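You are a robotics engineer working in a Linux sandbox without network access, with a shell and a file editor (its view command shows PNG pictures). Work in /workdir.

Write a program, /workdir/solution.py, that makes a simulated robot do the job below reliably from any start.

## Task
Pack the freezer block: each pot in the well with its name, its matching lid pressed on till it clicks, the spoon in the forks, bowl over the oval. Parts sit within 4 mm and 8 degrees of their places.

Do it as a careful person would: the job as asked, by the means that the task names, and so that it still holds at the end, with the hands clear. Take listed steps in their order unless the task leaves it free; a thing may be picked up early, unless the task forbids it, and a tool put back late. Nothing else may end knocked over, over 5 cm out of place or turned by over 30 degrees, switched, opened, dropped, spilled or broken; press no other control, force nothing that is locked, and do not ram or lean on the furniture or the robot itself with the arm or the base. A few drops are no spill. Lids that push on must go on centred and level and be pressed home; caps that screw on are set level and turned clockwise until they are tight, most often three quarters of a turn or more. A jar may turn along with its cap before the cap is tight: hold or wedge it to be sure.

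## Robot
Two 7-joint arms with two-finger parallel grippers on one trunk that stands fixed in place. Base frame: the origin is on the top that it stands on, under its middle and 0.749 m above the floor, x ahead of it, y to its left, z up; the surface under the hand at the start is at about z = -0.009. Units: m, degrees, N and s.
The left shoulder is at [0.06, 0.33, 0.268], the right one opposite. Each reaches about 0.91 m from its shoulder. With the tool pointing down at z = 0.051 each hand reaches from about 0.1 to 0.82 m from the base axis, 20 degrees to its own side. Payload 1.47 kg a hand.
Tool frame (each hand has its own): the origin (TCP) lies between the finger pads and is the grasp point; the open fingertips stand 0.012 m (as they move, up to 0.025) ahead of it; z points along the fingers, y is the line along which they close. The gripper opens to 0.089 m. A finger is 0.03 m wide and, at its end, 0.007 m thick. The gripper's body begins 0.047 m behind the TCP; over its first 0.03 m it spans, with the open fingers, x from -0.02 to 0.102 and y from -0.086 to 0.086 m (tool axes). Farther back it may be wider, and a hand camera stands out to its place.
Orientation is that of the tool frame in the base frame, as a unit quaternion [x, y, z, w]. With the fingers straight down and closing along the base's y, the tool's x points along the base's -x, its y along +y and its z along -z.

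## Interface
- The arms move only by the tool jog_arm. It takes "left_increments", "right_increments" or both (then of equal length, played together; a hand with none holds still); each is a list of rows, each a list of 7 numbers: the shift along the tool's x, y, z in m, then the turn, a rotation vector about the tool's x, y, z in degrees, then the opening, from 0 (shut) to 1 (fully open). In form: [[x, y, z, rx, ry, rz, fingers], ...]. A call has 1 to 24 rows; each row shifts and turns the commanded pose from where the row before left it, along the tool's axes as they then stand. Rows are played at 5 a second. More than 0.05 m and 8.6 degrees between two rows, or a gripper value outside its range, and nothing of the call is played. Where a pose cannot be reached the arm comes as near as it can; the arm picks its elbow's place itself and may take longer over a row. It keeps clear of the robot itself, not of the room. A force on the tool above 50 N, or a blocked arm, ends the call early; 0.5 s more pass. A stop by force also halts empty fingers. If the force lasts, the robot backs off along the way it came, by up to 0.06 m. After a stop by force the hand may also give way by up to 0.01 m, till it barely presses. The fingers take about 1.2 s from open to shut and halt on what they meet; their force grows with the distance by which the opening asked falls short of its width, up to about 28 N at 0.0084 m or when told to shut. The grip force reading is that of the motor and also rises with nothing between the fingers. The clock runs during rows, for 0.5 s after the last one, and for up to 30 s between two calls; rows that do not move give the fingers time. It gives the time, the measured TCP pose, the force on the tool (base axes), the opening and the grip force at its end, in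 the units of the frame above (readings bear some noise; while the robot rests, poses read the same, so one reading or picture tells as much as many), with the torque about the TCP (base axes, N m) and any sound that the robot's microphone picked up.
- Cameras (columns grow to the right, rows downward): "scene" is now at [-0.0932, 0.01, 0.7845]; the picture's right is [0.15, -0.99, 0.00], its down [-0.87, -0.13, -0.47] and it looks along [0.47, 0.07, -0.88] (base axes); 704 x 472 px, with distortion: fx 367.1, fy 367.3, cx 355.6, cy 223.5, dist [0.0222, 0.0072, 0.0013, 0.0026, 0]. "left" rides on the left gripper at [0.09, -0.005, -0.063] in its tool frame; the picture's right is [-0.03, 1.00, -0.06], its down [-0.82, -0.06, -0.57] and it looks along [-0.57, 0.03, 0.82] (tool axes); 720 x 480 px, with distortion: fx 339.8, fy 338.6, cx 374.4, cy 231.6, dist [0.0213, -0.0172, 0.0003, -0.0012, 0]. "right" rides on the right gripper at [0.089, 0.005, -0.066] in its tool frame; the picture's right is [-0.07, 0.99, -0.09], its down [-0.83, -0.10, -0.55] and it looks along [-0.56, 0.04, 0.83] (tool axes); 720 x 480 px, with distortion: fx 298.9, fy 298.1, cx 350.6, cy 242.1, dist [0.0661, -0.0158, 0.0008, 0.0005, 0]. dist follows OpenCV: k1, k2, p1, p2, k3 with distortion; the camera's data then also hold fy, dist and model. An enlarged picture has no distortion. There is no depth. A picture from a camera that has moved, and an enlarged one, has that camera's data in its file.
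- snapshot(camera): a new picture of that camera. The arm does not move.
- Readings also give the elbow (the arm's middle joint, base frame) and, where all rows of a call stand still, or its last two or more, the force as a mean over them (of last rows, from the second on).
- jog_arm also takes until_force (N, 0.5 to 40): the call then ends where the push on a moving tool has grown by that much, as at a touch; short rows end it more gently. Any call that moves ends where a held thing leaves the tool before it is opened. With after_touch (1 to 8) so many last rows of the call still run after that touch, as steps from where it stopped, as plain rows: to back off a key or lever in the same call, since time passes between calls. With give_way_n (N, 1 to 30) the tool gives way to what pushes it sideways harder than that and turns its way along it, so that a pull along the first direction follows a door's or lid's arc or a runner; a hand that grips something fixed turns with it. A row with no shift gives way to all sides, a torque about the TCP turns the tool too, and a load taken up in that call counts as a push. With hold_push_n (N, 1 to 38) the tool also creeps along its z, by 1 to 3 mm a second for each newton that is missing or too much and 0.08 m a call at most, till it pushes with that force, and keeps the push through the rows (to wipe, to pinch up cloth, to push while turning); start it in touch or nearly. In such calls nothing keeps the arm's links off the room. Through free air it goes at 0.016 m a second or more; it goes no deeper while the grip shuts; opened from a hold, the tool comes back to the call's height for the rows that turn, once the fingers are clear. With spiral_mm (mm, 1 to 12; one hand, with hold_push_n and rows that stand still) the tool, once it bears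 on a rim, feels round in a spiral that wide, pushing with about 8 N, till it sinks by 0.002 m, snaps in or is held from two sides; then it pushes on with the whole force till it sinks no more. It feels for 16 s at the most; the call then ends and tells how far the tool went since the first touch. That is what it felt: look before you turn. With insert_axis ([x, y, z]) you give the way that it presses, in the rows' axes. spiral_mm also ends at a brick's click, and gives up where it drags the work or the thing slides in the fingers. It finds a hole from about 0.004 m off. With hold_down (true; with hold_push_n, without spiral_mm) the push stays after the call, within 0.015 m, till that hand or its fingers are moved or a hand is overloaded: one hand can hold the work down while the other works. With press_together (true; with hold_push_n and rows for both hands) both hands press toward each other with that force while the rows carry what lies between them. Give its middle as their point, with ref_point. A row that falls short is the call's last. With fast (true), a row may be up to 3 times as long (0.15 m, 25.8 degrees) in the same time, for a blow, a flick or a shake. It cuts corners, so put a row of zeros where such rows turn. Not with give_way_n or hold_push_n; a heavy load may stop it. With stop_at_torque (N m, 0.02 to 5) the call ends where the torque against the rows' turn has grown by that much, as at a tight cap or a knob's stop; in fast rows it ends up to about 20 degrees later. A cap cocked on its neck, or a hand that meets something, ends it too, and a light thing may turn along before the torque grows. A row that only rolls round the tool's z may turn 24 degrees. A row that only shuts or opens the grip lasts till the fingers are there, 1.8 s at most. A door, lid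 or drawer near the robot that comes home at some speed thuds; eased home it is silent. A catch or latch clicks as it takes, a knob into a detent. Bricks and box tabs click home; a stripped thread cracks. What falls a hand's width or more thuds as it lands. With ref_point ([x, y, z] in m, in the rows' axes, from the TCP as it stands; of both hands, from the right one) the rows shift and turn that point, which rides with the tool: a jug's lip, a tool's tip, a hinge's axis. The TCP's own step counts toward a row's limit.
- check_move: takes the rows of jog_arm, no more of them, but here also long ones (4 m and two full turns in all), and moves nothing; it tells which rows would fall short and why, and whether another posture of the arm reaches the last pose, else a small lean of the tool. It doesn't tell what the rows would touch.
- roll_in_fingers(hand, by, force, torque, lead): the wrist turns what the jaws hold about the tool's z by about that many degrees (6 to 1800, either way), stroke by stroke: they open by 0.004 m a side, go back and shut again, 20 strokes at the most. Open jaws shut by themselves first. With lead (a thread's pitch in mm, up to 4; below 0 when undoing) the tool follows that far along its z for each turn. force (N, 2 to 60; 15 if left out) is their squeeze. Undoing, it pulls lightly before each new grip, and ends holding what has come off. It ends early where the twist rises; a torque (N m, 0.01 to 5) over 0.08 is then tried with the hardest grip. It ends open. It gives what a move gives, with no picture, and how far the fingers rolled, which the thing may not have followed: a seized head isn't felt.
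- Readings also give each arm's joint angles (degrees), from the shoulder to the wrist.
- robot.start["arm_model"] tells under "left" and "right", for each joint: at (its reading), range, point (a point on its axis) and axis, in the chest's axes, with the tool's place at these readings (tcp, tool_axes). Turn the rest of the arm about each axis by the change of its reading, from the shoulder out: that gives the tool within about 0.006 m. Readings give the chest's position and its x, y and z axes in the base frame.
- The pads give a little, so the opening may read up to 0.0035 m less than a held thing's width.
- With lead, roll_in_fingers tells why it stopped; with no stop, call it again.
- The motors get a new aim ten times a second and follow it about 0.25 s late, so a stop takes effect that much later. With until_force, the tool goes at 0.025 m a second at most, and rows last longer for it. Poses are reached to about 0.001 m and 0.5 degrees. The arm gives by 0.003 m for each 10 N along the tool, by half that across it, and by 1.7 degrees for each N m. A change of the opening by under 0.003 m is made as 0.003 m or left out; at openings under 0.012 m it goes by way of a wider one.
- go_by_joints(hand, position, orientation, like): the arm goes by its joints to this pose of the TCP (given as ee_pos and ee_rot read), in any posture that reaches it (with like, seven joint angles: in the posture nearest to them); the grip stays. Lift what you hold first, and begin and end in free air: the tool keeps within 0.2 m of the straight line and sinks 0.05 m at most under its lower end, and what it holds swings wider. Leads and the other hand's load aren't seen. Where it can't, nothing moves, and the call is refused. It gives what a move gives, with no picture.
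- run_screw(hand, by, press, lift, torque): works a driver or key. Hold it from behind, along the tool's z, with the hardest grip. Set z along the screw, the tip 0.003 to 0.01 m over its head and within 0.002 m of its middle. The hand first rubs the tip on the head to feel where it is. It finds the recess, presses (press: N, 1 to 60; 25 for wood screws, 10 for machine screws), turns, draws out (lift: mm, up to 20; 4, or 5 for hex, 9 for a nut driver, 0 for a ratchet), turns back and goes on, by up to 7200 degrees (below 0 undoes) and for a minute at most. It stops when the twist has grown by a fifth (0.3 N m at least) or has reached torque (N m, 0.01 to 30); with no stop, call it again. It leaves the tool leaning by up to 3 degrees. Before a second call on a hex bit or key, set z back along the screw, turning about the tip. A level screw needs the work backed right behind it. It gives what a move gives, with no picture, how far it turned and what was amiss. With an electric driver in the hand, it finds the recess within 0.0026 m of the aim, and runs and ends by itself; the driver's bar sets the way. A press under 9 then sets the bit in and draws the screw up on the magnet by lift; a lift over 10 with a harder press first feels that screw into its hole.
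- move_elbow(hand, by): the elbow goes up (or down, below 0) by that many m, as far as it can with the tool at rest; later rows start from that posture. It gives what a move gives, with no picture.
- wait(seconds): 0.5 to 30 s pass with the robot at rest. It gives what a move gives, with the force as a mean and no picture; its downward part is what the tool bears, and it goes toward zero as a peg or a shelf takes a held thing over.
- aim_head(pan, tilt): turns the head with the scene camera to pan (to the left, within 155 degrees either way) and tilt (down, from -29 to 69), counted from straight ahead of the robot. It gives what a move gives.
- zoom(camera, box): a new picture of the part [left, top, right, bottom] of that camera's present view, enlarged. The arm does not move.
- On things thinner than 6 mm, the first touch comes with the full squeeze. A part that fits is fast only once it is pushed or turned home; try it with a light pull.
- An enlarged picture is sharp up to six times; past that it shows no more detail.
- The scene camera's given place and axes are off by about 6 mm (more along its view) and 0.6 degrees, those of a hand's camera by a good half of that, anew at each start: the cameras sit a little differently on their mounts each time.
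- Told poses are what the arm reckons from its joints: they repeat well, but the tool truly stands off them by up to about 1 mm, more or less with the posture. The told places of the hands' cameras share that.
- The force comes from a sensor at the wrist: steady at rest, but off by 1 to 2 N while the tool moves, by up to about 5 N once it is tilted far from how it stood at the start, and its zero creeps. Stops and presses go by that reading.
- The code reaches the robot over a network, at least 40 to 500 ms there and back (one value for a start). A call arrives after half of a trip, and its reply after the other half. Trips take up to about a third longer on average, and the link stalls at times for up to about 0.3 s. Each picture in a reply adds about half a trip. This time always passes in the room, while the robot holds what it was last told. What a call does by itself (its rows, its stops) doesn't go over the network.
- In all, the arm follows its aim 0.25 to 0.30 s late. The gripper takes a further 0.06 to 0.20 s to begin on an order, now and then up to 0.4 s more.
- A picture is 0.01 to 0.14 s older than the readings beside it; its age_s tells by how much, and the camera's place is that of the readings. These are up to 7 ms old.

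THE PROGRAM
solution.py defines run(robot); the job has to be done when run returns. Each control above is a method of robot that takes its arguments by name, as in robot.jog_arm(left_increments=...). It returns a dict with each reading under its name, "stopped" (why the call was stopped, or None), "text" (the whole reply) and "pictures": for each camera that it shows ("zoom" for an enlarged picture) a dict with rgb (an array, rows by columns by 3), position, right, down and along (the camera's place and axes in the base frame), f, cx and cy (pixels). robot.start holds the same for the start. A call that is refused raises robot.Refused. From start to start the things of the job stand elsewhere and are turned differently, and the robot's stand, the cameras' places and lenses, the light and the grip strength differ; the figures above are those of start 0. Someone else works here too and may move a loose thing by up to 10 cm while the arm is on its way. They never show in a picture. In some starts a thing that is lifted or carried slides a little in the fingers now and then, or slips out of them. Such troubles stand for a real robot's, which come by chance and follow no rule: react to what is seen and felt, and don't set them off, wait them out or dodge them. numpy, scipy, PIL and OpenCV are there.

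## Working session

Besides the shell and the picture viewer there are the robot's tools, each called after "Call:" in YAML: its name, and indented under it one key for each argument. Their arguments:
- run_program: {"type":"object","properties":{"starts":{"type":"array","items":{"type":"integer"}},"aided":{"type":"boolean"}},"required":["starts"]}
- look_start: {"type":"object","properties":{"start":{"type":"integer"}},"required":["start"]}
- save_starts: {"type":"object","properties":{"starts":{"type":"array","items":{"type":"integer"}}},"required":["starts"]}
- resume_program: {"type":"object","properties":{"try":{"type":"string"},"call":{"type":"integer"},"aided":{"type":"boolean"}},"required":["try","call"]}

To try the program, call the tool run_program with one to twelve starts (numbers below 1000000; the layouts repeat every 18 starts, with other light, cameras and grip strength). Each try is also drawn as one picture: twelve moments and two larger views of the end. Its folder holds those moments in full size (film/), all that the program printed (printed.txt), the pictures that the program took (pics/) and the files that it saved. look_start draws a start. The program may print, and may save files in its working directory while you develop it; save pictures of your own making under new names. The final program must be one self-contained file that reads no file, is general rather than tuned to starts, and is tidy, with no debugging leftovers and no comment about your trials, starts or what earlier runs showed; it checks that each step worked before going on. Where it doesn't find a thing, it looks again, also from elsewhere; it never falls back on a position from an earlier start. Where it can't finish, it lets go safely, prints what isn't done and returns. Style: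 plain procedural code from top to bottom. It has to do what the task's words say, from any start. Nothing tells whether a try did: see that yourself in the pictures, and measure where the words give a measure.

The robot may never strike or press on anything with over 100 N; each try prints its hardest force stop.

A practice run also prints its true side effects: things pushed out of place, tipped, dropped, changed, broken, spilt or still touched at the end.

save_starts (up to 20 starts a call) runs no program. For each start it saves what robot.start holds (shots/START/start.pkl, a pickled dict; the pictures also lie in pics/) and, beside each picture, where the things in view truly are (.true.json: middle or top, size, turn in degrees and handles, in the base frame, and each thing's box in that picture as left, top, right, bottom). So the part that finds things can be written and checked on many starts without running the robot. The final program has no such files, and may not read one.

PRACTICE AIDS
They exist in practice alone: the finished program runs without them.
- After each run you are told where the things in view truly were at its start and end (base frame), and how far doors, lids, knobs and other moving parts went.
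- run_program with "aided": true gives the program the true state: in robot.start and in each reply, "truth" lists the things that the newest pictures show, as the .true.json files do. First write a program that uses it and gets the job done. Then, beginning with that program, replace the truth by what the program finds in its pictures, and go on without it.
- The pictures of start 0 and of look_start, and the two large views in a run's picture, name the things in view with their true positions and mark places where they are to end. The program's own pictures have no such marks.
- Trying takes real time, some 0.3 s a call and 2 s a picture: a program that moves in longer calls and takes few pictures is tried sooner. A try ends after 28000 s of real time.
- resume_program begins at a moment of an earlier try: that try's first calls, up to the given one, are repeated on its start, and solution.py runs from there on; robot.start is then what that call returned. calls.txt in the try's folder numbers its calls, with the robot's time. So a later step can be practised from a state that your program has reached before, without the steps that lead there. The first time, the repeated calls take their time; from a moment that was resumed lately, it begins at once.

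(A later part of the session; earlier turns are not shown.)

```bash
cd /workdir && cat p3.py
```

```text
# -------------------------------------------------------------------------------- the steps

def look_round(w):
    """Find the table's edges before the arms move, and once more with the arms raised."""
    for _ in range(2):
        for camera in w.mount:
            note_table_edges(w, look(w, camera))
        place_walls(w)
        park_both(w)


def calibrate(w):
    """Find the block and use its rings to correct all three cameras."""
    w.block, sightings = None, []
    park_both(w)
    for camera in w.mount:
        view = look(w, camera)
        view = look_closer(w, view, search_block(view, None)[0][:3, 3], 0.2)
        found = spot_block(w, view)
        if found:
            w.block, w.scale, edges = found
            sightings.append((view, edges))
            break
    else:
        return False
    angles = [(-110, 0, 0.16), (-55, 25, 0.17), (0, -15, 0.2), (55, 25, 0.17), (110, 0, 0.16)]
    for hand in ("right", "left"):
        for view in views_round(w, hand, w.block[:3, 3], angles):
            found = spot_block(w, view)
            if found:
                sightings.append((view, found[2]))
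    for _ in range(2):
        sightings = adjust_cameras(w, sightings)
        if len(sightings) < 4:
            return False
    name_wells(w, sightings)
    w.bare = over_block(w, map_points(w.table), 0.06)
    return True


def check_closely(w, matches):
    """Look from nearby at doubtful matches, and at all others of their hue; True if there were any."""
    doubts = [seen.tint for thing, seen in matches if seen.camera != "scene" or seen.misfit > CLEAR_FIT / 2
              or (seen.kind, min(COLOURS, key=partial(colour_cost, seen.tint))) != (thing.kind, thing.colour)]
    unchecked = [seen for _, seen in matches
                 if not seen.checked and any(abs(np.angle(np.divide(doubts, seen.tint), deg=True)) < 12)]
    for seen in unchecked:
        views, seen.checked = close_views(w, seen.pose[:3, 3]), True
        for seen.kind, (place, misfit) in seen.fits.items():
            seen.fits[seen.kind] = fit_pose(w, seen, views, place, SLIDING) if views else (place, 2 * misfit)
        if views:
            conclude(w, seen, views)
    return bool(unchecked)


def survey(w, ignored=()):
    """Look over the table until each missing part is matched with a stray coloured spot."""
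    wanted, sightings, matches = [thing for thing in w.things if thing.pose is None], [], []

    def settled():
        return len(wanted) == sum(thing.tumbled or seen.fits[thing.kind][1] < CLEAR_FIT for thing, seen in matches)

    for view in chain(overviews(w), [None]):
        if view:
            known = [*located(w), *ignored, *(seen for seen in sightings if seen.misfit < CLEAR_FIT)]
            fresh = sight_things(w, view, stray_colour(w, view, known, list(SHOULDERS.values()), 0.82))
            ranked, sightings = sorted(sightings + fresh, key=lambda seen: seen.misfit - seen.checked), []
            for seen in ranked:
                if all(gap_between(seen.pose, other.pose) > 0.04 for other in sightings):
                    sightings.append(seen)
        matches = match_things(wanted, sightings)
        while (settled() or not view) and check_closely(w, [pair for pair in matches if not pair[0].tumbled]):
            matches = match_things(wanted, sightings)
        if settled():
            break
    for thing, seen in matches:
        thing.pose, misfit = seen.fits[thing.kind]
        thing.tumbled = thing.tumbled or misfit > CLEAR_FIT
        thing.tint = thing.tint if thing.tumbled else seen.tint
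    place_walls(w)


def first_guesses(w, thing, views, point):
    """The likeliest poses at the place near the point where the views agree on the thing's colour."""
    grid = np.moveaxis(np.mgrid[-30:31, -30:31, -4:16], 0, -1) * 4 * MM + point
    votes = np.zeros(grid.shape[:3])
    others = [points for other in located(w) for points in pieces_of(w, other)]
    for view in views:
        known = 1 - np.maximum(view.hidden, silhouette(view, others, MM))
        score = np.float32(resembles(chroma_of(view.rgb), thing.tint) * (0.2 + 1.8 * known) - known)
        votes += sample(score, project(view, grid).reshape(len(grid), -1, 2)).reshape(votes.shape)
    votes = ndimage.gaussian_filter(votes.clip(0), 1.5) - (grid - point)[..., 2]
    if votes.max() < 0.1 + 0.3 * len(views):
        return []
    middle = grid[np.unravel_index(votes.argmax(), votes.shape)]
    if thing.kind == "spoon":
        guesses = [pose(middle, (0, 0, yaw)) @ pose(-BOWL * w.scale, (roll, 0, 0))
                   for yaw, roll in product(range(0, 360, 4), (0, 90, 180, 270))]
    else:
        turns = [(0, 0), (0, 180), *product(range(0, 360, 30), (30, 60, 90, 135))]
        guesses = [pose(middle, tilt * np.r_[direction(yaw), 0]) for yaw, tilt in turns
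                   if thing.kind == "pot" or tilt <= 90]
    patches = [cut_patch(w, view, thing, pose(middle), 0.05, 64) for view in views]
    return sorted(guesses, key=lambda guess: sum(mismatch(w, p, thing, guess) for p in patches))[:6]


def at_rest(w, thing, place):
    """The nearest pose in which the thing lies squarely on the table or the block."""
    up = place[2, :3]
    square = up * ((0, 0, 1) if abs(up[2]) > 0.7 else (thing.kind != "spoon", 1, 0))
    place = place @ pose(turn=Rotation.align_vectors([up], [square + 1e-9])[0].as_rotvec(degrees=True))
    ground = w.block[2, 3] if over_block(w, place[:3, 3], 0) else w.table
    return raised(place, ground - np.vstack(pieces_of(w, thing, place))[:, 2].min())


def inspect(w, thing):
    """Find from several sides how a thing lies that may have fallen; False if it is not there."""
    last, thing.pose = thing.pose, None
    point = np.r_[last[:2, 3], w.table + 0.02]
    views = close_views(w, point)
    if norm(point - w.block[:3, 3]) < 0.17:
        any(follow_block(w, view) for view in views)
    seat = [seat_of(w, thing)] if views and gap_between(last, seat_of(w, thing)) < 0.12 else []
    guesses = seat + first_guesses(w, thing, views, point)
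    free = [fit_pose(w, thing, views, guess, ANY_WAY) for guess in guesses]
    fits = [fit_pose(w, thing, views, place, SLIDING)
            for place in seat + [at_rest(w, thing, place) for place, _ in free]]
    fits += [(place, 1.2 * misfit + 0.02) for place, misfit in free]
    fits = [(place, misfit) for place, misfit in fits if misfit < LOOSE_FIT]
    if fits:
        thing.pose = min(fits, key=lambda fit: fit[1] * (1 + tilt_of(fit[0]) / 2000))[0]
        if thing.kind == "lid" and tilt_of(thing.pose) > 90:
            thing.pose = thing.pose @ pose(turn=(180, 0, 0))
    return bool(fits)


def touch_top(w, thing, width, leans):
    """Set the fingertips lightly on top of a thing; gives the hand and how proud the thing stands."""
    maps, body = room_for(w, thing).gripping, hand_points(width, 0)
    piece, options = pieces_of(w, thing)[-1], []
    top = np.r_[piece.mean(0)[:2], piece[:, 2].max()]
    for hand, heading, lean in product(SHOULDERS, range(0, 360, 15), leans):
        tool = tool_pose(top, heading, lean) @ pose((np.sign(lean) * FINGER_HALF, 0, -tip_length(width)))
        way = 3 * gap_between(tool, w.aim[hand]) + norm(turn_between(tool, w.aim[hand])) / 40
        options.append((pose_cost(w, maps, body, hand, tool) + way + abs(lean) / 5, tool, hand))
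    for _, tool, hand in best_few(options, 8):
        above = raised(tool, 0.04)
        near = gap_between(above, w.aim[hand]) < 0.03 and norm(turn_between(tool, w.aim[hand])) < 45
        if (near or travel(w, hand, hover_over(w, tool))) and in_reach(w, hand, [above, tool]):
            set_fingers(w, hand, width)
            move(w, hand, [above], 0.02)
            move(w, hand, [raised(tool, 0.012)], 0.005, until_force=6)
            move(w, hand, [raised(tool, -0.02)], 0.0015, until_force=3)
            return hand, (measured(w, hand) - tool)[2, 3]
    return None, np.inf


def find_again(w, thing):
    """Look for a thing that was moved or has fallen, first nearby and then all over the table."""
    found, ignored = thing.pose is not None and inspect(w, thing), []
    while not found and len(ignored) < 4:
        survey(w, ignored)
        if thing.pose is None:
            break
        ignored.append(SimpleNamespace(kind=thing.kind, pose=thing.pose))
        found = not thing.tumbled or inspect(w, thing)
    thing.unfelt = thing.tumbled and thing.kind == "lid"
    thing.tumbled = thing.tumbled and not found
    return found


def track(w, hand, thing):
    """Update the thing's place from the hand's picture; gives its displacement, or None."""
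    view = look(w, hand)
    if notice_moves(w, view):
        return None
    freedoms = SLIDING if thing.kind == "spoon" or abs(thing.pose[2, 2]) < 0.9 else SLIDING[:2]
    place, misfit = fit_pose(w, thing, [view], thing.pose, freedoms)
    if misfit > LOOSE_FIT:
        thing.tumbled = True
        return None
    displacement, thing.pose = place @ inv(thing.pose), place
    return displacement


def holding(w, hand):
    return w.reading[hand + "_width"] > w.opening[hand] * FULL_WIDTH + 4 * MM


def pick(w, hand, thing, grasp):
    """Close in on the thing under the hand's camera and grip it."""
    width = GRIP_WIDTH[thing.kind] * w.scale
    w.opening[hand] = (width + w.play) / FULL_WIDTH
    top = np.vstack(pieces_of(w, thing))[:, 2].max()
    above = top + 0.012 - apply(grasp, gripper_pieces(width)[0])[:, 2].min()
    for height, step, options in ((above + 0.02, 0.03, {}), (0, 0.005, {"until_force": 6})):
        displacement = track(w, hand, thing)
        if displacement is None or gap_between(displacement @ grasp, grasp) > 0.008:
            return False
        grasp = displacement @ grasp
        goals = [raised(grasp, max(height, above)), raised(grasp, height)]
        if not move(w, hand, goals, step, **options):
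            if gap_between(measured(w, hand), grasp) > 3 * MM:
                thing.tumbled = True
                return False
            move(w, hand, [raised(w.aim[hand], 4 * MM)])
    set_fingers(w, hand, width - SQUEEZE)
    thing.tumbled = not holding(w, hand) or abs(w.reading[hand + "_width"] - width) > 6 * MM
    return not thing.tumbled


def lift_by_hollow(w, lid):
    """Spread the fingers on the middle of a lid and rise; gives the hand if the lid came along.

    A lid's outline is the same either way up, but only an upturned one can be lifted like this.
    """
    hand = touch_top(w, lid, 0, [0])[0]
    if not hand:
        return None
    move(w, hand, [raised(w.aim[hand], 2 * MM)])
    set_fingers(w, hand, SPREAD_WIDTH)
    rise(w, hand, HANDOVER)
    lid.unfelt = False
    misfit = fit_pose(w, lid, [look(w, hand)], measured(w, hand) @ ON_FINGERTIPS, SLIDING, 1)[1]
    return hand if misfit < LOOSE_FIT else None


def hand_over(w, giver, lid):
    """Turn a lid over by passing it to the other hand, tips to tips; gives the hand that has it."""
    taker, width, back = OTHER[giver], GRIP_WIDTH["lid"] * w.scale, pose((0, 0, -0.07))
    held = {giver: ON_FINGERTIPS, taker: pose((0, 0, tip_length(width) - 4 * MM), (180, 0, 0))}
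    meeting = {hand: tool_pose((0.45, 0, w.table + HANDOVER), -90 * SIDE[hand], 90)
               @ pose(-held[hand][:3, 3]) for hand in held}
    if travel(w, giver, meeting[giver]) and swing_to(w, taker, meeting[taker] @ back):
        set_fingers(w, taker, width + PLAY)
        move(w, taker, [meeting[taker]], 0.004, until_force=3)
        set_fingers(w, taker, width - SQUEEZE)
    lid.held = holding(w, taker)
    holder, idle = (taker, giver) if lid.held else (giver, taker)
    set_fingers(w, idle, PRESS_WIDTH if lid.held else FULL_WIDTH)
    move(w, idle, [w.aim[idle] @ back], 0.01)
    spot = free_spot(w, room_for(w, lid), holder, lid)
    travel(w, holder, raised(tool_pose(spot, azimuth(spot - SHOULDERS[holder])), HANDOVER))
    if not lid.held:
        lower(w, giver)
        set_fingers(w, giver, PRESS_WIDTH)
    lid.pose, lid.tumbled = measured(w, holder) @ held[holder], not lid.held
    return holder


def drag_clear(w, thing):
    """Draw a thing towards open space with the fingertips on its top; gives the hand, if any."""
    points = surface_points(pieces_of(w, thing))
    space = ndimage.distance_transform_edt(height_maps(w, thing)[0] < points[:, 2].min() + 5 * MM)
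    step = max(lathe((25, 0)), key=lambda step: sum(
        np.tanh(space[cells_of(points + share * step)] / 8).sum() for share in (0.3, 0.6, 1)))
    hand = touch_top(w, thing, 0, LEANS[:6])[0]
    if hand:
        move(w, hand, [pose(step) @ w.aim[hand]], 0.002, hold_push_n=4)
        thing.pose, thing.tumbled = pose(step) @ thing.pose, True
    return hand


def take(w, thing):
    """Try to get hold of the thing, or else to free it; gives the hand that did so, if any."""
    giver = thing.unfelt and tilt_of(thing.pose) < 15 and lift_by_hollow(w, thing)
    if giver:
        return hand_over(w, giver, thing)
    for w.play in (PLAY, TIGHT_PLAY):
        plan = plan_pick(w, thing)
        if plan:
            hand, grasp = plan
            thing.tried.append(grasp)
            thing.held = pick(w, hand, thing, grasp)
            return hand
    return drag_clear(w, thing)


def held_pose(w, hand, thing, held, view):
    """Where the thing sits in the fingers: it can slide between the pads and pivot about them."""
    tool = measured(w, hand)
    freedoms = np.vstack([np.c_[tool[:3, :3].T, np.zeros((3, 3))], np.r_[0, 0, 0, tool[:3, 1]]])
    place, misfit = fit_pose(w, thing, [view], tool @ held, freedoms, stiffness=0.3)
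    thing.pose = place if misfit < CLEAR_FIT else tool @ held
    return inv(tool) @ thing.pose


def insert(w, hand, thing, goal):
    """Lower the held thing into its seat; True once the hand has got down to the goal."""
    if not move(w, hand, [raised(goal, SEAT_DEPTH[thing.kind] * w.scale + 4 * MM)], 0.01, until_force=8):
        return False
    for feel_round in (False, True):
        if feel_round:
            down = (-goal[2, :3]).tolist()
            move(w, hand, [w.aim[hand]] * 4, hold_push_n=10, spiral_mm=4, insert_axis=down)
        below = raised(w.aim[hand], goal[2, 3] - 5 * MM - w.aim[hand][2, 3])
        move(w, hand, [below], 0.002, until_force=9, give_way_n=2)
        if not holding(w, hand):
            return False
        if measured(w, hand)[2, 3] - goal[2, 3] < SEAT_SLACK[thing.kind] + feel_round * 1.5 * MM:
            thing.pose = seat_of(w, thing)
            return True
    return False


def seat_ready(w, thing):
    return thing.kind != "lid" or any(other.packed for other in w.things if other.colour == thing.colour)


def deliver(w, hand, thing, tries):
    """Try so often to put the held thing into its seat; failing that, set it down on the table."""
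    held, tilted = inv(measured(w, hand)) @ thing.pose, tilt_of(thing.pose) > 8
    if tilted:
        held = held_pose(w, hand, thing, held, look(w, hand))
    notice_moves(w, look(w, "scene"))
    for attempt in range(tries + 2):
        thing.pose = w.aim[hand] @ held
        room, may_seat = room_for(w, thing), attempt < tries and seat_ready(w, thing)
        places = places_for(w, room, hand, thing, w.aim[hand], free_spot(w, room, hand, thing))
        for _, goal, in_seat in sorted(places, key=lambda place: place[0]):
            path, cost = carry_path(w, room, hand, thing, w.aim[hand], goal)
            if cost < np.inf and (may_seat or not in_seat) and in_reach(w, hand, path + [goal]):
                break
        else:
            break
        arrived = move(w, hand, path, 0.03)
        thing.pose = measured(w, hand) @ held
        if not holding(w, hand):
            break
        view, on_block = look(w, hand), inv(w.block) @ goal @ held
        held = held_pose(w, hand, thing, held, view)
        if not arrived or notice_moves(w, view):
            continue
        if not in_seat:
            move(w, hand, [raised(goal, -0.01)], 0.003, until_force=4)
            thing.pose = measured(w, hand) @ held
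            thing.tumbled = tilted or not may_seat or tilt_of(thing.pose) > 8 or not holding(w, hand)
            thing.pose, thing.regrips = at_rest(w, thing, thing.pose), thing.regrips + 1
            return
        if follow_block(w, view) or follow_block(w, look(w, "scene")) or attempt:
            corrected = w.block @ on_block @ inv(held)
            if norm((corrected - goal)[:2, 3]) < 0.012 and insert(w, hand, thing, corrected):
                return
        if not holding(w, hand):
            break
    thing.tumbled = True
    if holding(w, hand):
        lower(w, hand)


def lower(w, hand):
    move(w, hand, [raised(w.aim[hand], w.table - w.aim[hand][2, 3])], 0.005, until_force=4)


def let_go(w, hand):
    if holding(w, hand):
        set_fingers(w, hand, w.reading[hand + "_width"] + w.play + MM)
    rise(w, hand, 0.12)


def press_lid(w, lid):
    """Press a lid that lies level on its pot until it clicks; True if it is home."""
    for force in (35, 40):
        hand, proud = touch_top(w, lid, PRESS_WIDTH, LEANS[:6])
        if not -2.5 * MM < proud < 4 * MM:
            return False
        move(w, hand, [raised(w.aim[hand], -0.033)], 0.0015, until_force=force)
        if not lid.clicked:
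            move(w, hand, [w.aim[hand]] * 10, hold_push_n=38)
        rise(w, hand, 0.12)
        if lid.clicked:
            return True
    return False


def is_seated(w, thing):
    offset = inv(seat_of(w, thing)) @ thing.pose
    turned = max(tilt_of(offset), abs(azimuth(offset[:, 0])) if thing.kind == "spoon" else 0)
    return norm(offset[:3, 3]) < 3 * MM and turned < 6


def looks_seated(w, thing, view):
    place, misfit = fit_pose(w, thing, [view], seat_of(w, thing), SLIDING, stiffness=0.1)
    return misfit < LOOSE_FIT and gap_between(place, seat_of(w, thing)) < 3.5 * MM


def check_seats(w, things, views):
    """Parts that neither these views nor further ones show in their seats must be found again."""
    for view in chain(views, (look_closer(w, view, w.block[:3, 3], 0.17) for view in overviews(w))):
        if follow_block(w, view):
            for thing in things:
                thing.pose = seat_of(w, thing)
            things = [thing for thing in things if not looks_seated(w, thing, view)]
        if not things:
            break
    for thing in things:
        thing.packed, thing.tumbled = False, True


def pack(w, thing):
    """Bring one part into its seat, finding and gripping it anew as often as that takes."""
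    w.current, failed_presses = thing, 0
    for _ in range(14):
        if (thing.pose is None or thing.tumbled) and not find_again(w, thing):
            return False
        if is_seated(w, thing):
            thing.pose = seat_of(w, thing)
            if thing.kind != "lid" or press_lid(w, thing) or thing.clicked:
                return True
            failed_presses += 1
            if failed_presses == 1:
                thing.tumbled = True
                continue
        latched = thing.kind == "lid" and thing.clicked
        hand = seat_ready(w, thing) and not latched and w.blockages < 4 and take(w, thing)
        if not hand:
            return False
        if thing.held:
            deliver(w, hand, thing, 0 if failed_presses > 1 or thing.unfelt else 3)
            thing.held, failed_presses = False, 0
        let_go(w, hand)
        if not thing.tumbled and is_seated(w, thing):
            check_seats(w, [thing], [look(w, hand)])
    return False


def pack_all(w):
    survey(w)
    order = sorted(w.things[:-1], key=lambda thing: (thing.kind == "lid", abs(w.wells[thing.colour][0])))
    for _ in range(3):
        for thing in order + w.things[-1:]:
            if not thing.packed and seat_ready(w, thing):
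                thing.packed = pack(w, thing)
        check_seats(w, [thing for thing in w.things if thing.packed and thing.kind != "pot"], [])
        if all(thing.packed for thing in w.things):
            break


def name_of(thing):
    return "spoon" if thing.kind == "spoon" else f"{FOODS[thing.colour]} {thing.kind}"


def run(robot):
    w = SimpleNamespace(robot=robot, reading=robot.start, current=None, blockages=0, play=PLAY,
                        mount={camera: np.eye(4) for camera in ("scene", "left", "right")},
                        block=None, scale=1.0, table=0.0, bare=np.ones(MAP_SIZE, bool),
                        edge_counts=np.zeros((360, len(EDGE_BINS) - 1)))
    w.aim = {hand: measured(w, hand) for hand in SHOULDERS}
    w.opening = dict.fromkeys(SHOULDERS, 1.0)
    w.things = [SimpleNamespace(kind=kind, colour=colour, tint=COLOURS[colour], pose=None, tried=[],
                                regrips=0, tumbled=False, unfelt=False, held=False, clicked=False, packed=False)
                for kind, colour in [*product(("pot", "lid"), FOODS), ("spoon", "pink")]]
    try:
        look_round(w)
        if any(calibrate(w) for _ in range(3)):
            pack_all(w)
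        else:
            print("The freezer block was not found.")
    except robot.Refused as refusal:
        print("A call was refused:", refusal)
    for hand in SHOULDERS:
        if holding(w, hand):
            lower(w, hand)
        let_go(w, hand)
    park_both(w)
    left = [name_of(thing) for thing in w.things if not thing.packed]
    print("Not done: " + ", ".join(left) if left else "The freezer block is packed.")
```

```bash
cd /workdir && cat t12.py; cat dev.py; cat x11.py; cat t6.py; ls runs | tail -20
```

```text
from sn import *
import glob,sys
def tool_at(S,hand,joints):
    m=S['arm_model'][hand]; tool=pose(m['tcp']); tool[:3,:3]=np.array(m['tool_axes']).T
    for p,x,a in list(zip(m['point'],m['axis'],joints-np.array(m['at'])))[::-1]: tool=pose(p,np.array(x)*a)@pose(-np.array(p))@tool
    return pose(S['chest position'])@tool
body=np.vstack(HAND_BODY+gripper_pieces(.0887))
for d in sorted(sum((glob.glob('runs/'+a+'*') for a in sys.argv[1:]),[])):
    S,L=pickle.load(open(d+'/log.pkl','rb')); w=SimpleNamespace(**pickle.loads(zlib.decompress(pickle.load(open(d+'/snap.pkl','rb'))[0][2]))[0]); prev=S; R=[]
    for n,(nm,k,r) in enumerate(L):
        if nm in('go_by_joints','jog_arm'):
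            h=k.get('hand') or ('left' if 'left_increments' in k else 'right'); J=np.linspace(prev[h+'_joint angles'],k['like'] if r['stopped'] and 'like' in k else r[h+'_joint angles'],11 if 'like' in k else 2)
            o=[overhang(w,apply(tool_at(S,h,j),body)).max() for j in J]; R.append((round(max(o),3).item(),n+1,nm[0],round(max(o[0],o[-1]),3).item()))
            if r['stopped'] and 'like' in k: print('  stop',np.array(o)*1e3)
        if 'left_ee_pos' in r: prev=r
    print(d[5:],sorted(R)[::-1][:3])


# ---- development harness
import pickle as _pk, time as _time, traceback as _tb
_LOG=[]; _T={}; _OUT=[]; _N=[0]; _W=[None]
def _say(*a): _OUT.append('%d %.0fs '%(_N[0],_W[0].reading['time_s'])+' '.join(str(x) for x in a))
def _tname(t): return 'weaning spoon' if t.kind=='spoon' else FOODS[t.colour]+' pot' if t.kind=='pot' else t.colour+' pot lid'
def _mm(v): return np.round(np.array(v)*1e3,1).tolist()
def _where(t):
    if t.pose is None: return name_of(t)+' ?'
    s='%s %s tilt %.1f'%(name_of(t),_mm(t.pose[:3,3]),tilt_of(t.pose))+(' TUMBLED' if t.tumbled else '')
    T=_T.get(_tname(t))
    if T: s+=' err %s truetilt %s'%(_mm(t.pose[:3,3]-T['centre']),T['tilt'])+(' yawerr %.1f'%wrap(azimuth(t.pose[:,0])-T['yaw']) if t.kind=='spoon' else '')
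    return s
def _hand(w,h):
    r=w.reading; return '%s %s w%.1f F%s J%s'%(h,_mm(r[h+'_ee_pos']),1e3*r[h+'_width'],r[h+'_contact_force'],np.round(r[h+'_joint angles']).astype(int).tolist())
def _after(name,f):
    g=globals()[name]
    def wrapped(*a,**k):
        r=g(*a,**k); f(r,*a,**k); return r
    globals()[name]=wrapped
def _call(r,w,name,**k):
    _W[0]=w; _N[0]+=1
    for t in r.get('truth') or []: _T[t['name']]=t
    _LOG.append((name,k,{a:({c:{x:y for x,y in p.items() if x!='rgb'} for c,p in b.items()} if a=='pictures' else b) for a,b in r.items()}))
    if r.get('heard'): _say('   HEARD',r['heard'])
    if r.get('stopped') and 'as much as' not in r['stopped']: _say('   STOP',r['stopped'][:220])
    if name=='check_move' and 'fall short' in r['text']: _say('   short',r['text'][r['text'].index('fall short'):][:170].replace('\n',' '))
    if name=='jog_arm' and 'out of reach' in r['text']: _say('   OUT OF REACH')
_after('call',_call)
_FIT=[0,0]
_after('fit_pose',lambda r,*a,**k:_FIT.__setitem__(1,r[0]))
_after('fit_pose',lambda r,*a,**k:_FIT.__setitem__(0,round(float(r[1]),2)))
_after('move',lambda r,w,h,g,step=0,**k:(k or not r) and _say('   move',r,{a:b for a,b in k.items() if a!='insert_axis'},_hand(w,h),'off',_mm((measured(w,h)-g[-1])[:3,3])))
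_after('adjust_cameras',lambda r,w,s:_say('adjust',len(r),''.join(v.camera[0] for v,_ in s),np.round([np.median(abs(ring_errors(*x,w.block,w.scale))) for x in s],2).tolist(),_mm(w.block[:3,3]),round(w.scale,4),'table',_mm(w.table),_T.get('freezer block',{}).get('foot_top_z'),{c:_mm(m[:3,3]) for c,m in w.mount.items()}))
_after('sight_things',lambda r,w,v,k:r and _say('  sight',v.camera,[(s.kind,np.round(s.pose[:2,3],2).tolist(),round(float(s.misfit),2),round(np.angle(s.tint,deg=True)),round(float(abs(s.tint)),2)) for s in r]))
_after('notice_moves',lambda r,w,v:r and _say('  MOVED',[_where(t) for t in located(w) if not t.packed and norm(t.pose[:2,3]-_P.get(name_of(t),0))>.02]))
_P={}
_nm=notice_moves
def notice_moves(w,v):
    _P.update({name_of(t):t.pose[:2,3].copy() for t in located(w)}); return _nm(w,v)
_after('check_seats',lambda r,w,T,v:v or _say('CHECK',[name_of(t) for t in w.things if not t.packed]))
_after('conclude',lambda r,w,s,v:s.checked and _say('  CLOSE',len(v),s.kind,_mm(s.pose[:2,3]),{k:round(float(f[1]),2) for k,f in s.fits.items()},round(np.angle(s.tint,deg=True)),round(float(abs(s.tint)),2)))
_after('survey',lambda r,w,*a:[_say(' survey',_where(t)) for t in w.things if not t.packed])
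_after('plan_pick',lambda r,w,t:_say('PLAN',name_of(t),r and (r[0],np.round(polar_of(*r[:2]),2).tolist())))
_after('track',lambda r,w,h,t:_say('  track',_where(t),_FIT[0]))
_after('pick',lambda r,w,h,t,g:_say('  pick',r,_hand(w,h)))
_after('held_pose',lambda r,w,h,t,held,v:_say('  held',_mm(r[:3,3]),'change',_mm((r-held)[:3,3]),np.round(norm(turn_between(r,held)),1),_where(t),_FIT[0]))
_after('follow_block',lambda r,w,v:_say('  block',r,_mm(w.block[:3,3]),round(azimuth(w.block[:,0]),2)))
_after('insert',lambda r,w,h,t,g:_say('  insert',r,'off seat',_mm((measured(w,h)-g)[:3,3])))
_after('inspect',lambda r,w,t:_say('  INSPECT',r,_where(t),_FIT[0]))
_after('touch_top',lambda r,w,t,x,l:_say('  touch',x,r[0],_mm(r[1])))
_after('hand_over',lambda r,w,h,t:_say('  HANDOVER',h,r,t.held,_hand(w,r)))
_after('drag_clear',lambda r,w,t:_say('  DRAG',r,_where(t)))
_after('set_fingers',lambda r,w,h,x:(x==SPREAD_WIDTH or abs(tilt_of(w.aim[h])-90)<9) and _say('   fingers',_mm(x),_hand(w,h)))
_after('lift_by_hollow',lambda r,w,t:_say('  HOLLOW',r,_FIT[0]))
_after('press_lid',lambda r,w,t:_say('  press',r,t.clicked))
_after('looks_seated',lambda r,w,t,v:_say('  looks',r,_mm((_FIT[1]-seat_of(w,t))[:3,3]),_where(t),_FIT[0]))
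_after('pack',lambda r,w,t:_say('PACKED' if r else 'FAILED',_where(t)))
_after('place_walls',lambda r,w:_say('walls',np.round(azimuth(w.walls[0].T)),w.walls[1]))
_CL=[-1]
_after('swing_to',lambda r,w,h,g:r or _say('  SWING FAILED',np.round(polar_of(h,g),2).tolist(),_hand(w,h)))
def _drift(r,w,name,**k):
    if name=='jog_arm':
        h='left' if 'left_increments' in k else 'right'; e=np.array(r[h+'_elbow']); d=norm(e-posture(h,measured(w,h)).elbow); o=overhang(w,e)
        if (d>.12 or (o>-.05 and h=='right')) and len(k[h+'_increments'])>3: _say('   DRIFT %s %.2f overhang %.2f'%(h,d,o),np.round(r[h+'_joint angles']).astype(int).tolist())
_after('call',_drift)
_SNAP=[]
def _snap(name):
    import zlib
    g=globals()[name]
    def wrapped(w,*a):
        d={k:v for k,v in vars(w).items() if k not in('robot','reading')}; d['reading']={k:v for k,v in w.reading.items() if k!='pictures'}
        b=[SimpleNamespace(view=x.camera) if hasattr(x,'rgb') else x for x in a]
        _SNAP.append((name,_N[0],zlib.compress(_pk.dumps((d,b,dict(_T))),1)))
        return g(w,*a)
    globals()[name]=wrapped
for _n in ('track','held_pose','looks_seated','inspect','plan_pick','find_again','deliver','insert','follow_block','pack','take'): _snap(_n)
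_call0=call
def call(w,name,**k):
    try: return _call0(w,name,**k)
    except w.robot.Refused as e: _say('   REFUSED',name,str(e)[:200]); raise
_run=run
def run(robot):
    try: _run(robot)
    except Exception: _OUT.append(_tb.format_exc()); print(_tb.format_exc()[-900:])
    finally:
        open('log.txt','w').write('\n'.join(_OUT)+'\n')
        _pk.dump(({a:b for a,b in robot.start.items() if a!='pictures'},_LOG),open('log.pkl','wb')); _pk.dump(_SNAP,open('snap.pkl','wb'))
        print('calls',_N[0],'cpu',round(_time.process_time()))


_RNG=np.random.default_rng(int(_time.time())); _DROPPED=set(); _mv=move
def move(w,hand,goals,step=0.048,**k):
    t=w.current
    if t and t.held and step==0.03 and len(goals)>2 and name_of(t) not in _DROPPED and norm((goals[-1]-seat_of(w,t))[:2,3])<.05:
        _DROPPED.add(name_of(t)); d=_RNG.uniform(.004,.11); goals=list(goals); end=goals[-1]
        while len(goals)>2 and norm((goals[-2]-end)[:2,3])<d: goals.pop()
        a,b=(norm((g-end)[:2,3]) for g in goals[-2:]); goals[-1]=blend(goals[-2],goals[-1],np.clip((a-d)/(a-b+1e-9),0,1))
        _mv(w,hand,goals,step); set_fingers(w,hand,GRIP_WIDTH[t.kind]*w.scale+.005); _say('SPOILT',name_of(t),round(d*1e3)); return False
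    return _mv(w,hand,goals,step,**k)
from sn import *
import sys,time
def cv(w,point):
    n=w.robot.n; V=[]
    while len(V)<3 and w.L[n][0]!='check_move' and w.L[n][1].get('camera')!='scene':
        n+=1
        if w.L[n-1][0]=='snapshot': V.append(view_at(w,w.L,n)); w.T.update({x['name']:x for x in w.L[n-1][2].get('truth',[])})
    return V
prog.close_views=cv
for run in sys.argv[1:]:
    for n,w,a,T in snaps(run,'inspect'):
        if run=='016_start13' and n>760: break
        t,=a; w.T=T; t0=time.time(); r=inspect(w,t); tt=T.get(tname(t))
        print(run,n,name_of(t),r,r and ((t.pose[:3,3]-(tt['centre'] if tt else 0))*1e3,round(tilt_of(t.pose)),bool(is_seated(w,t))),tt and tt['tilt'],round(time.time()-t0))
023_start19
023_start21
023_start22
023_start25
023_start30
023_start31
023_start32
023_start33
023_start34
023_start35
024_start7
025_start25
026_start25
027_start25
028_start36
028_start38
028_start41
028_start44
028_start45
028_start47
```

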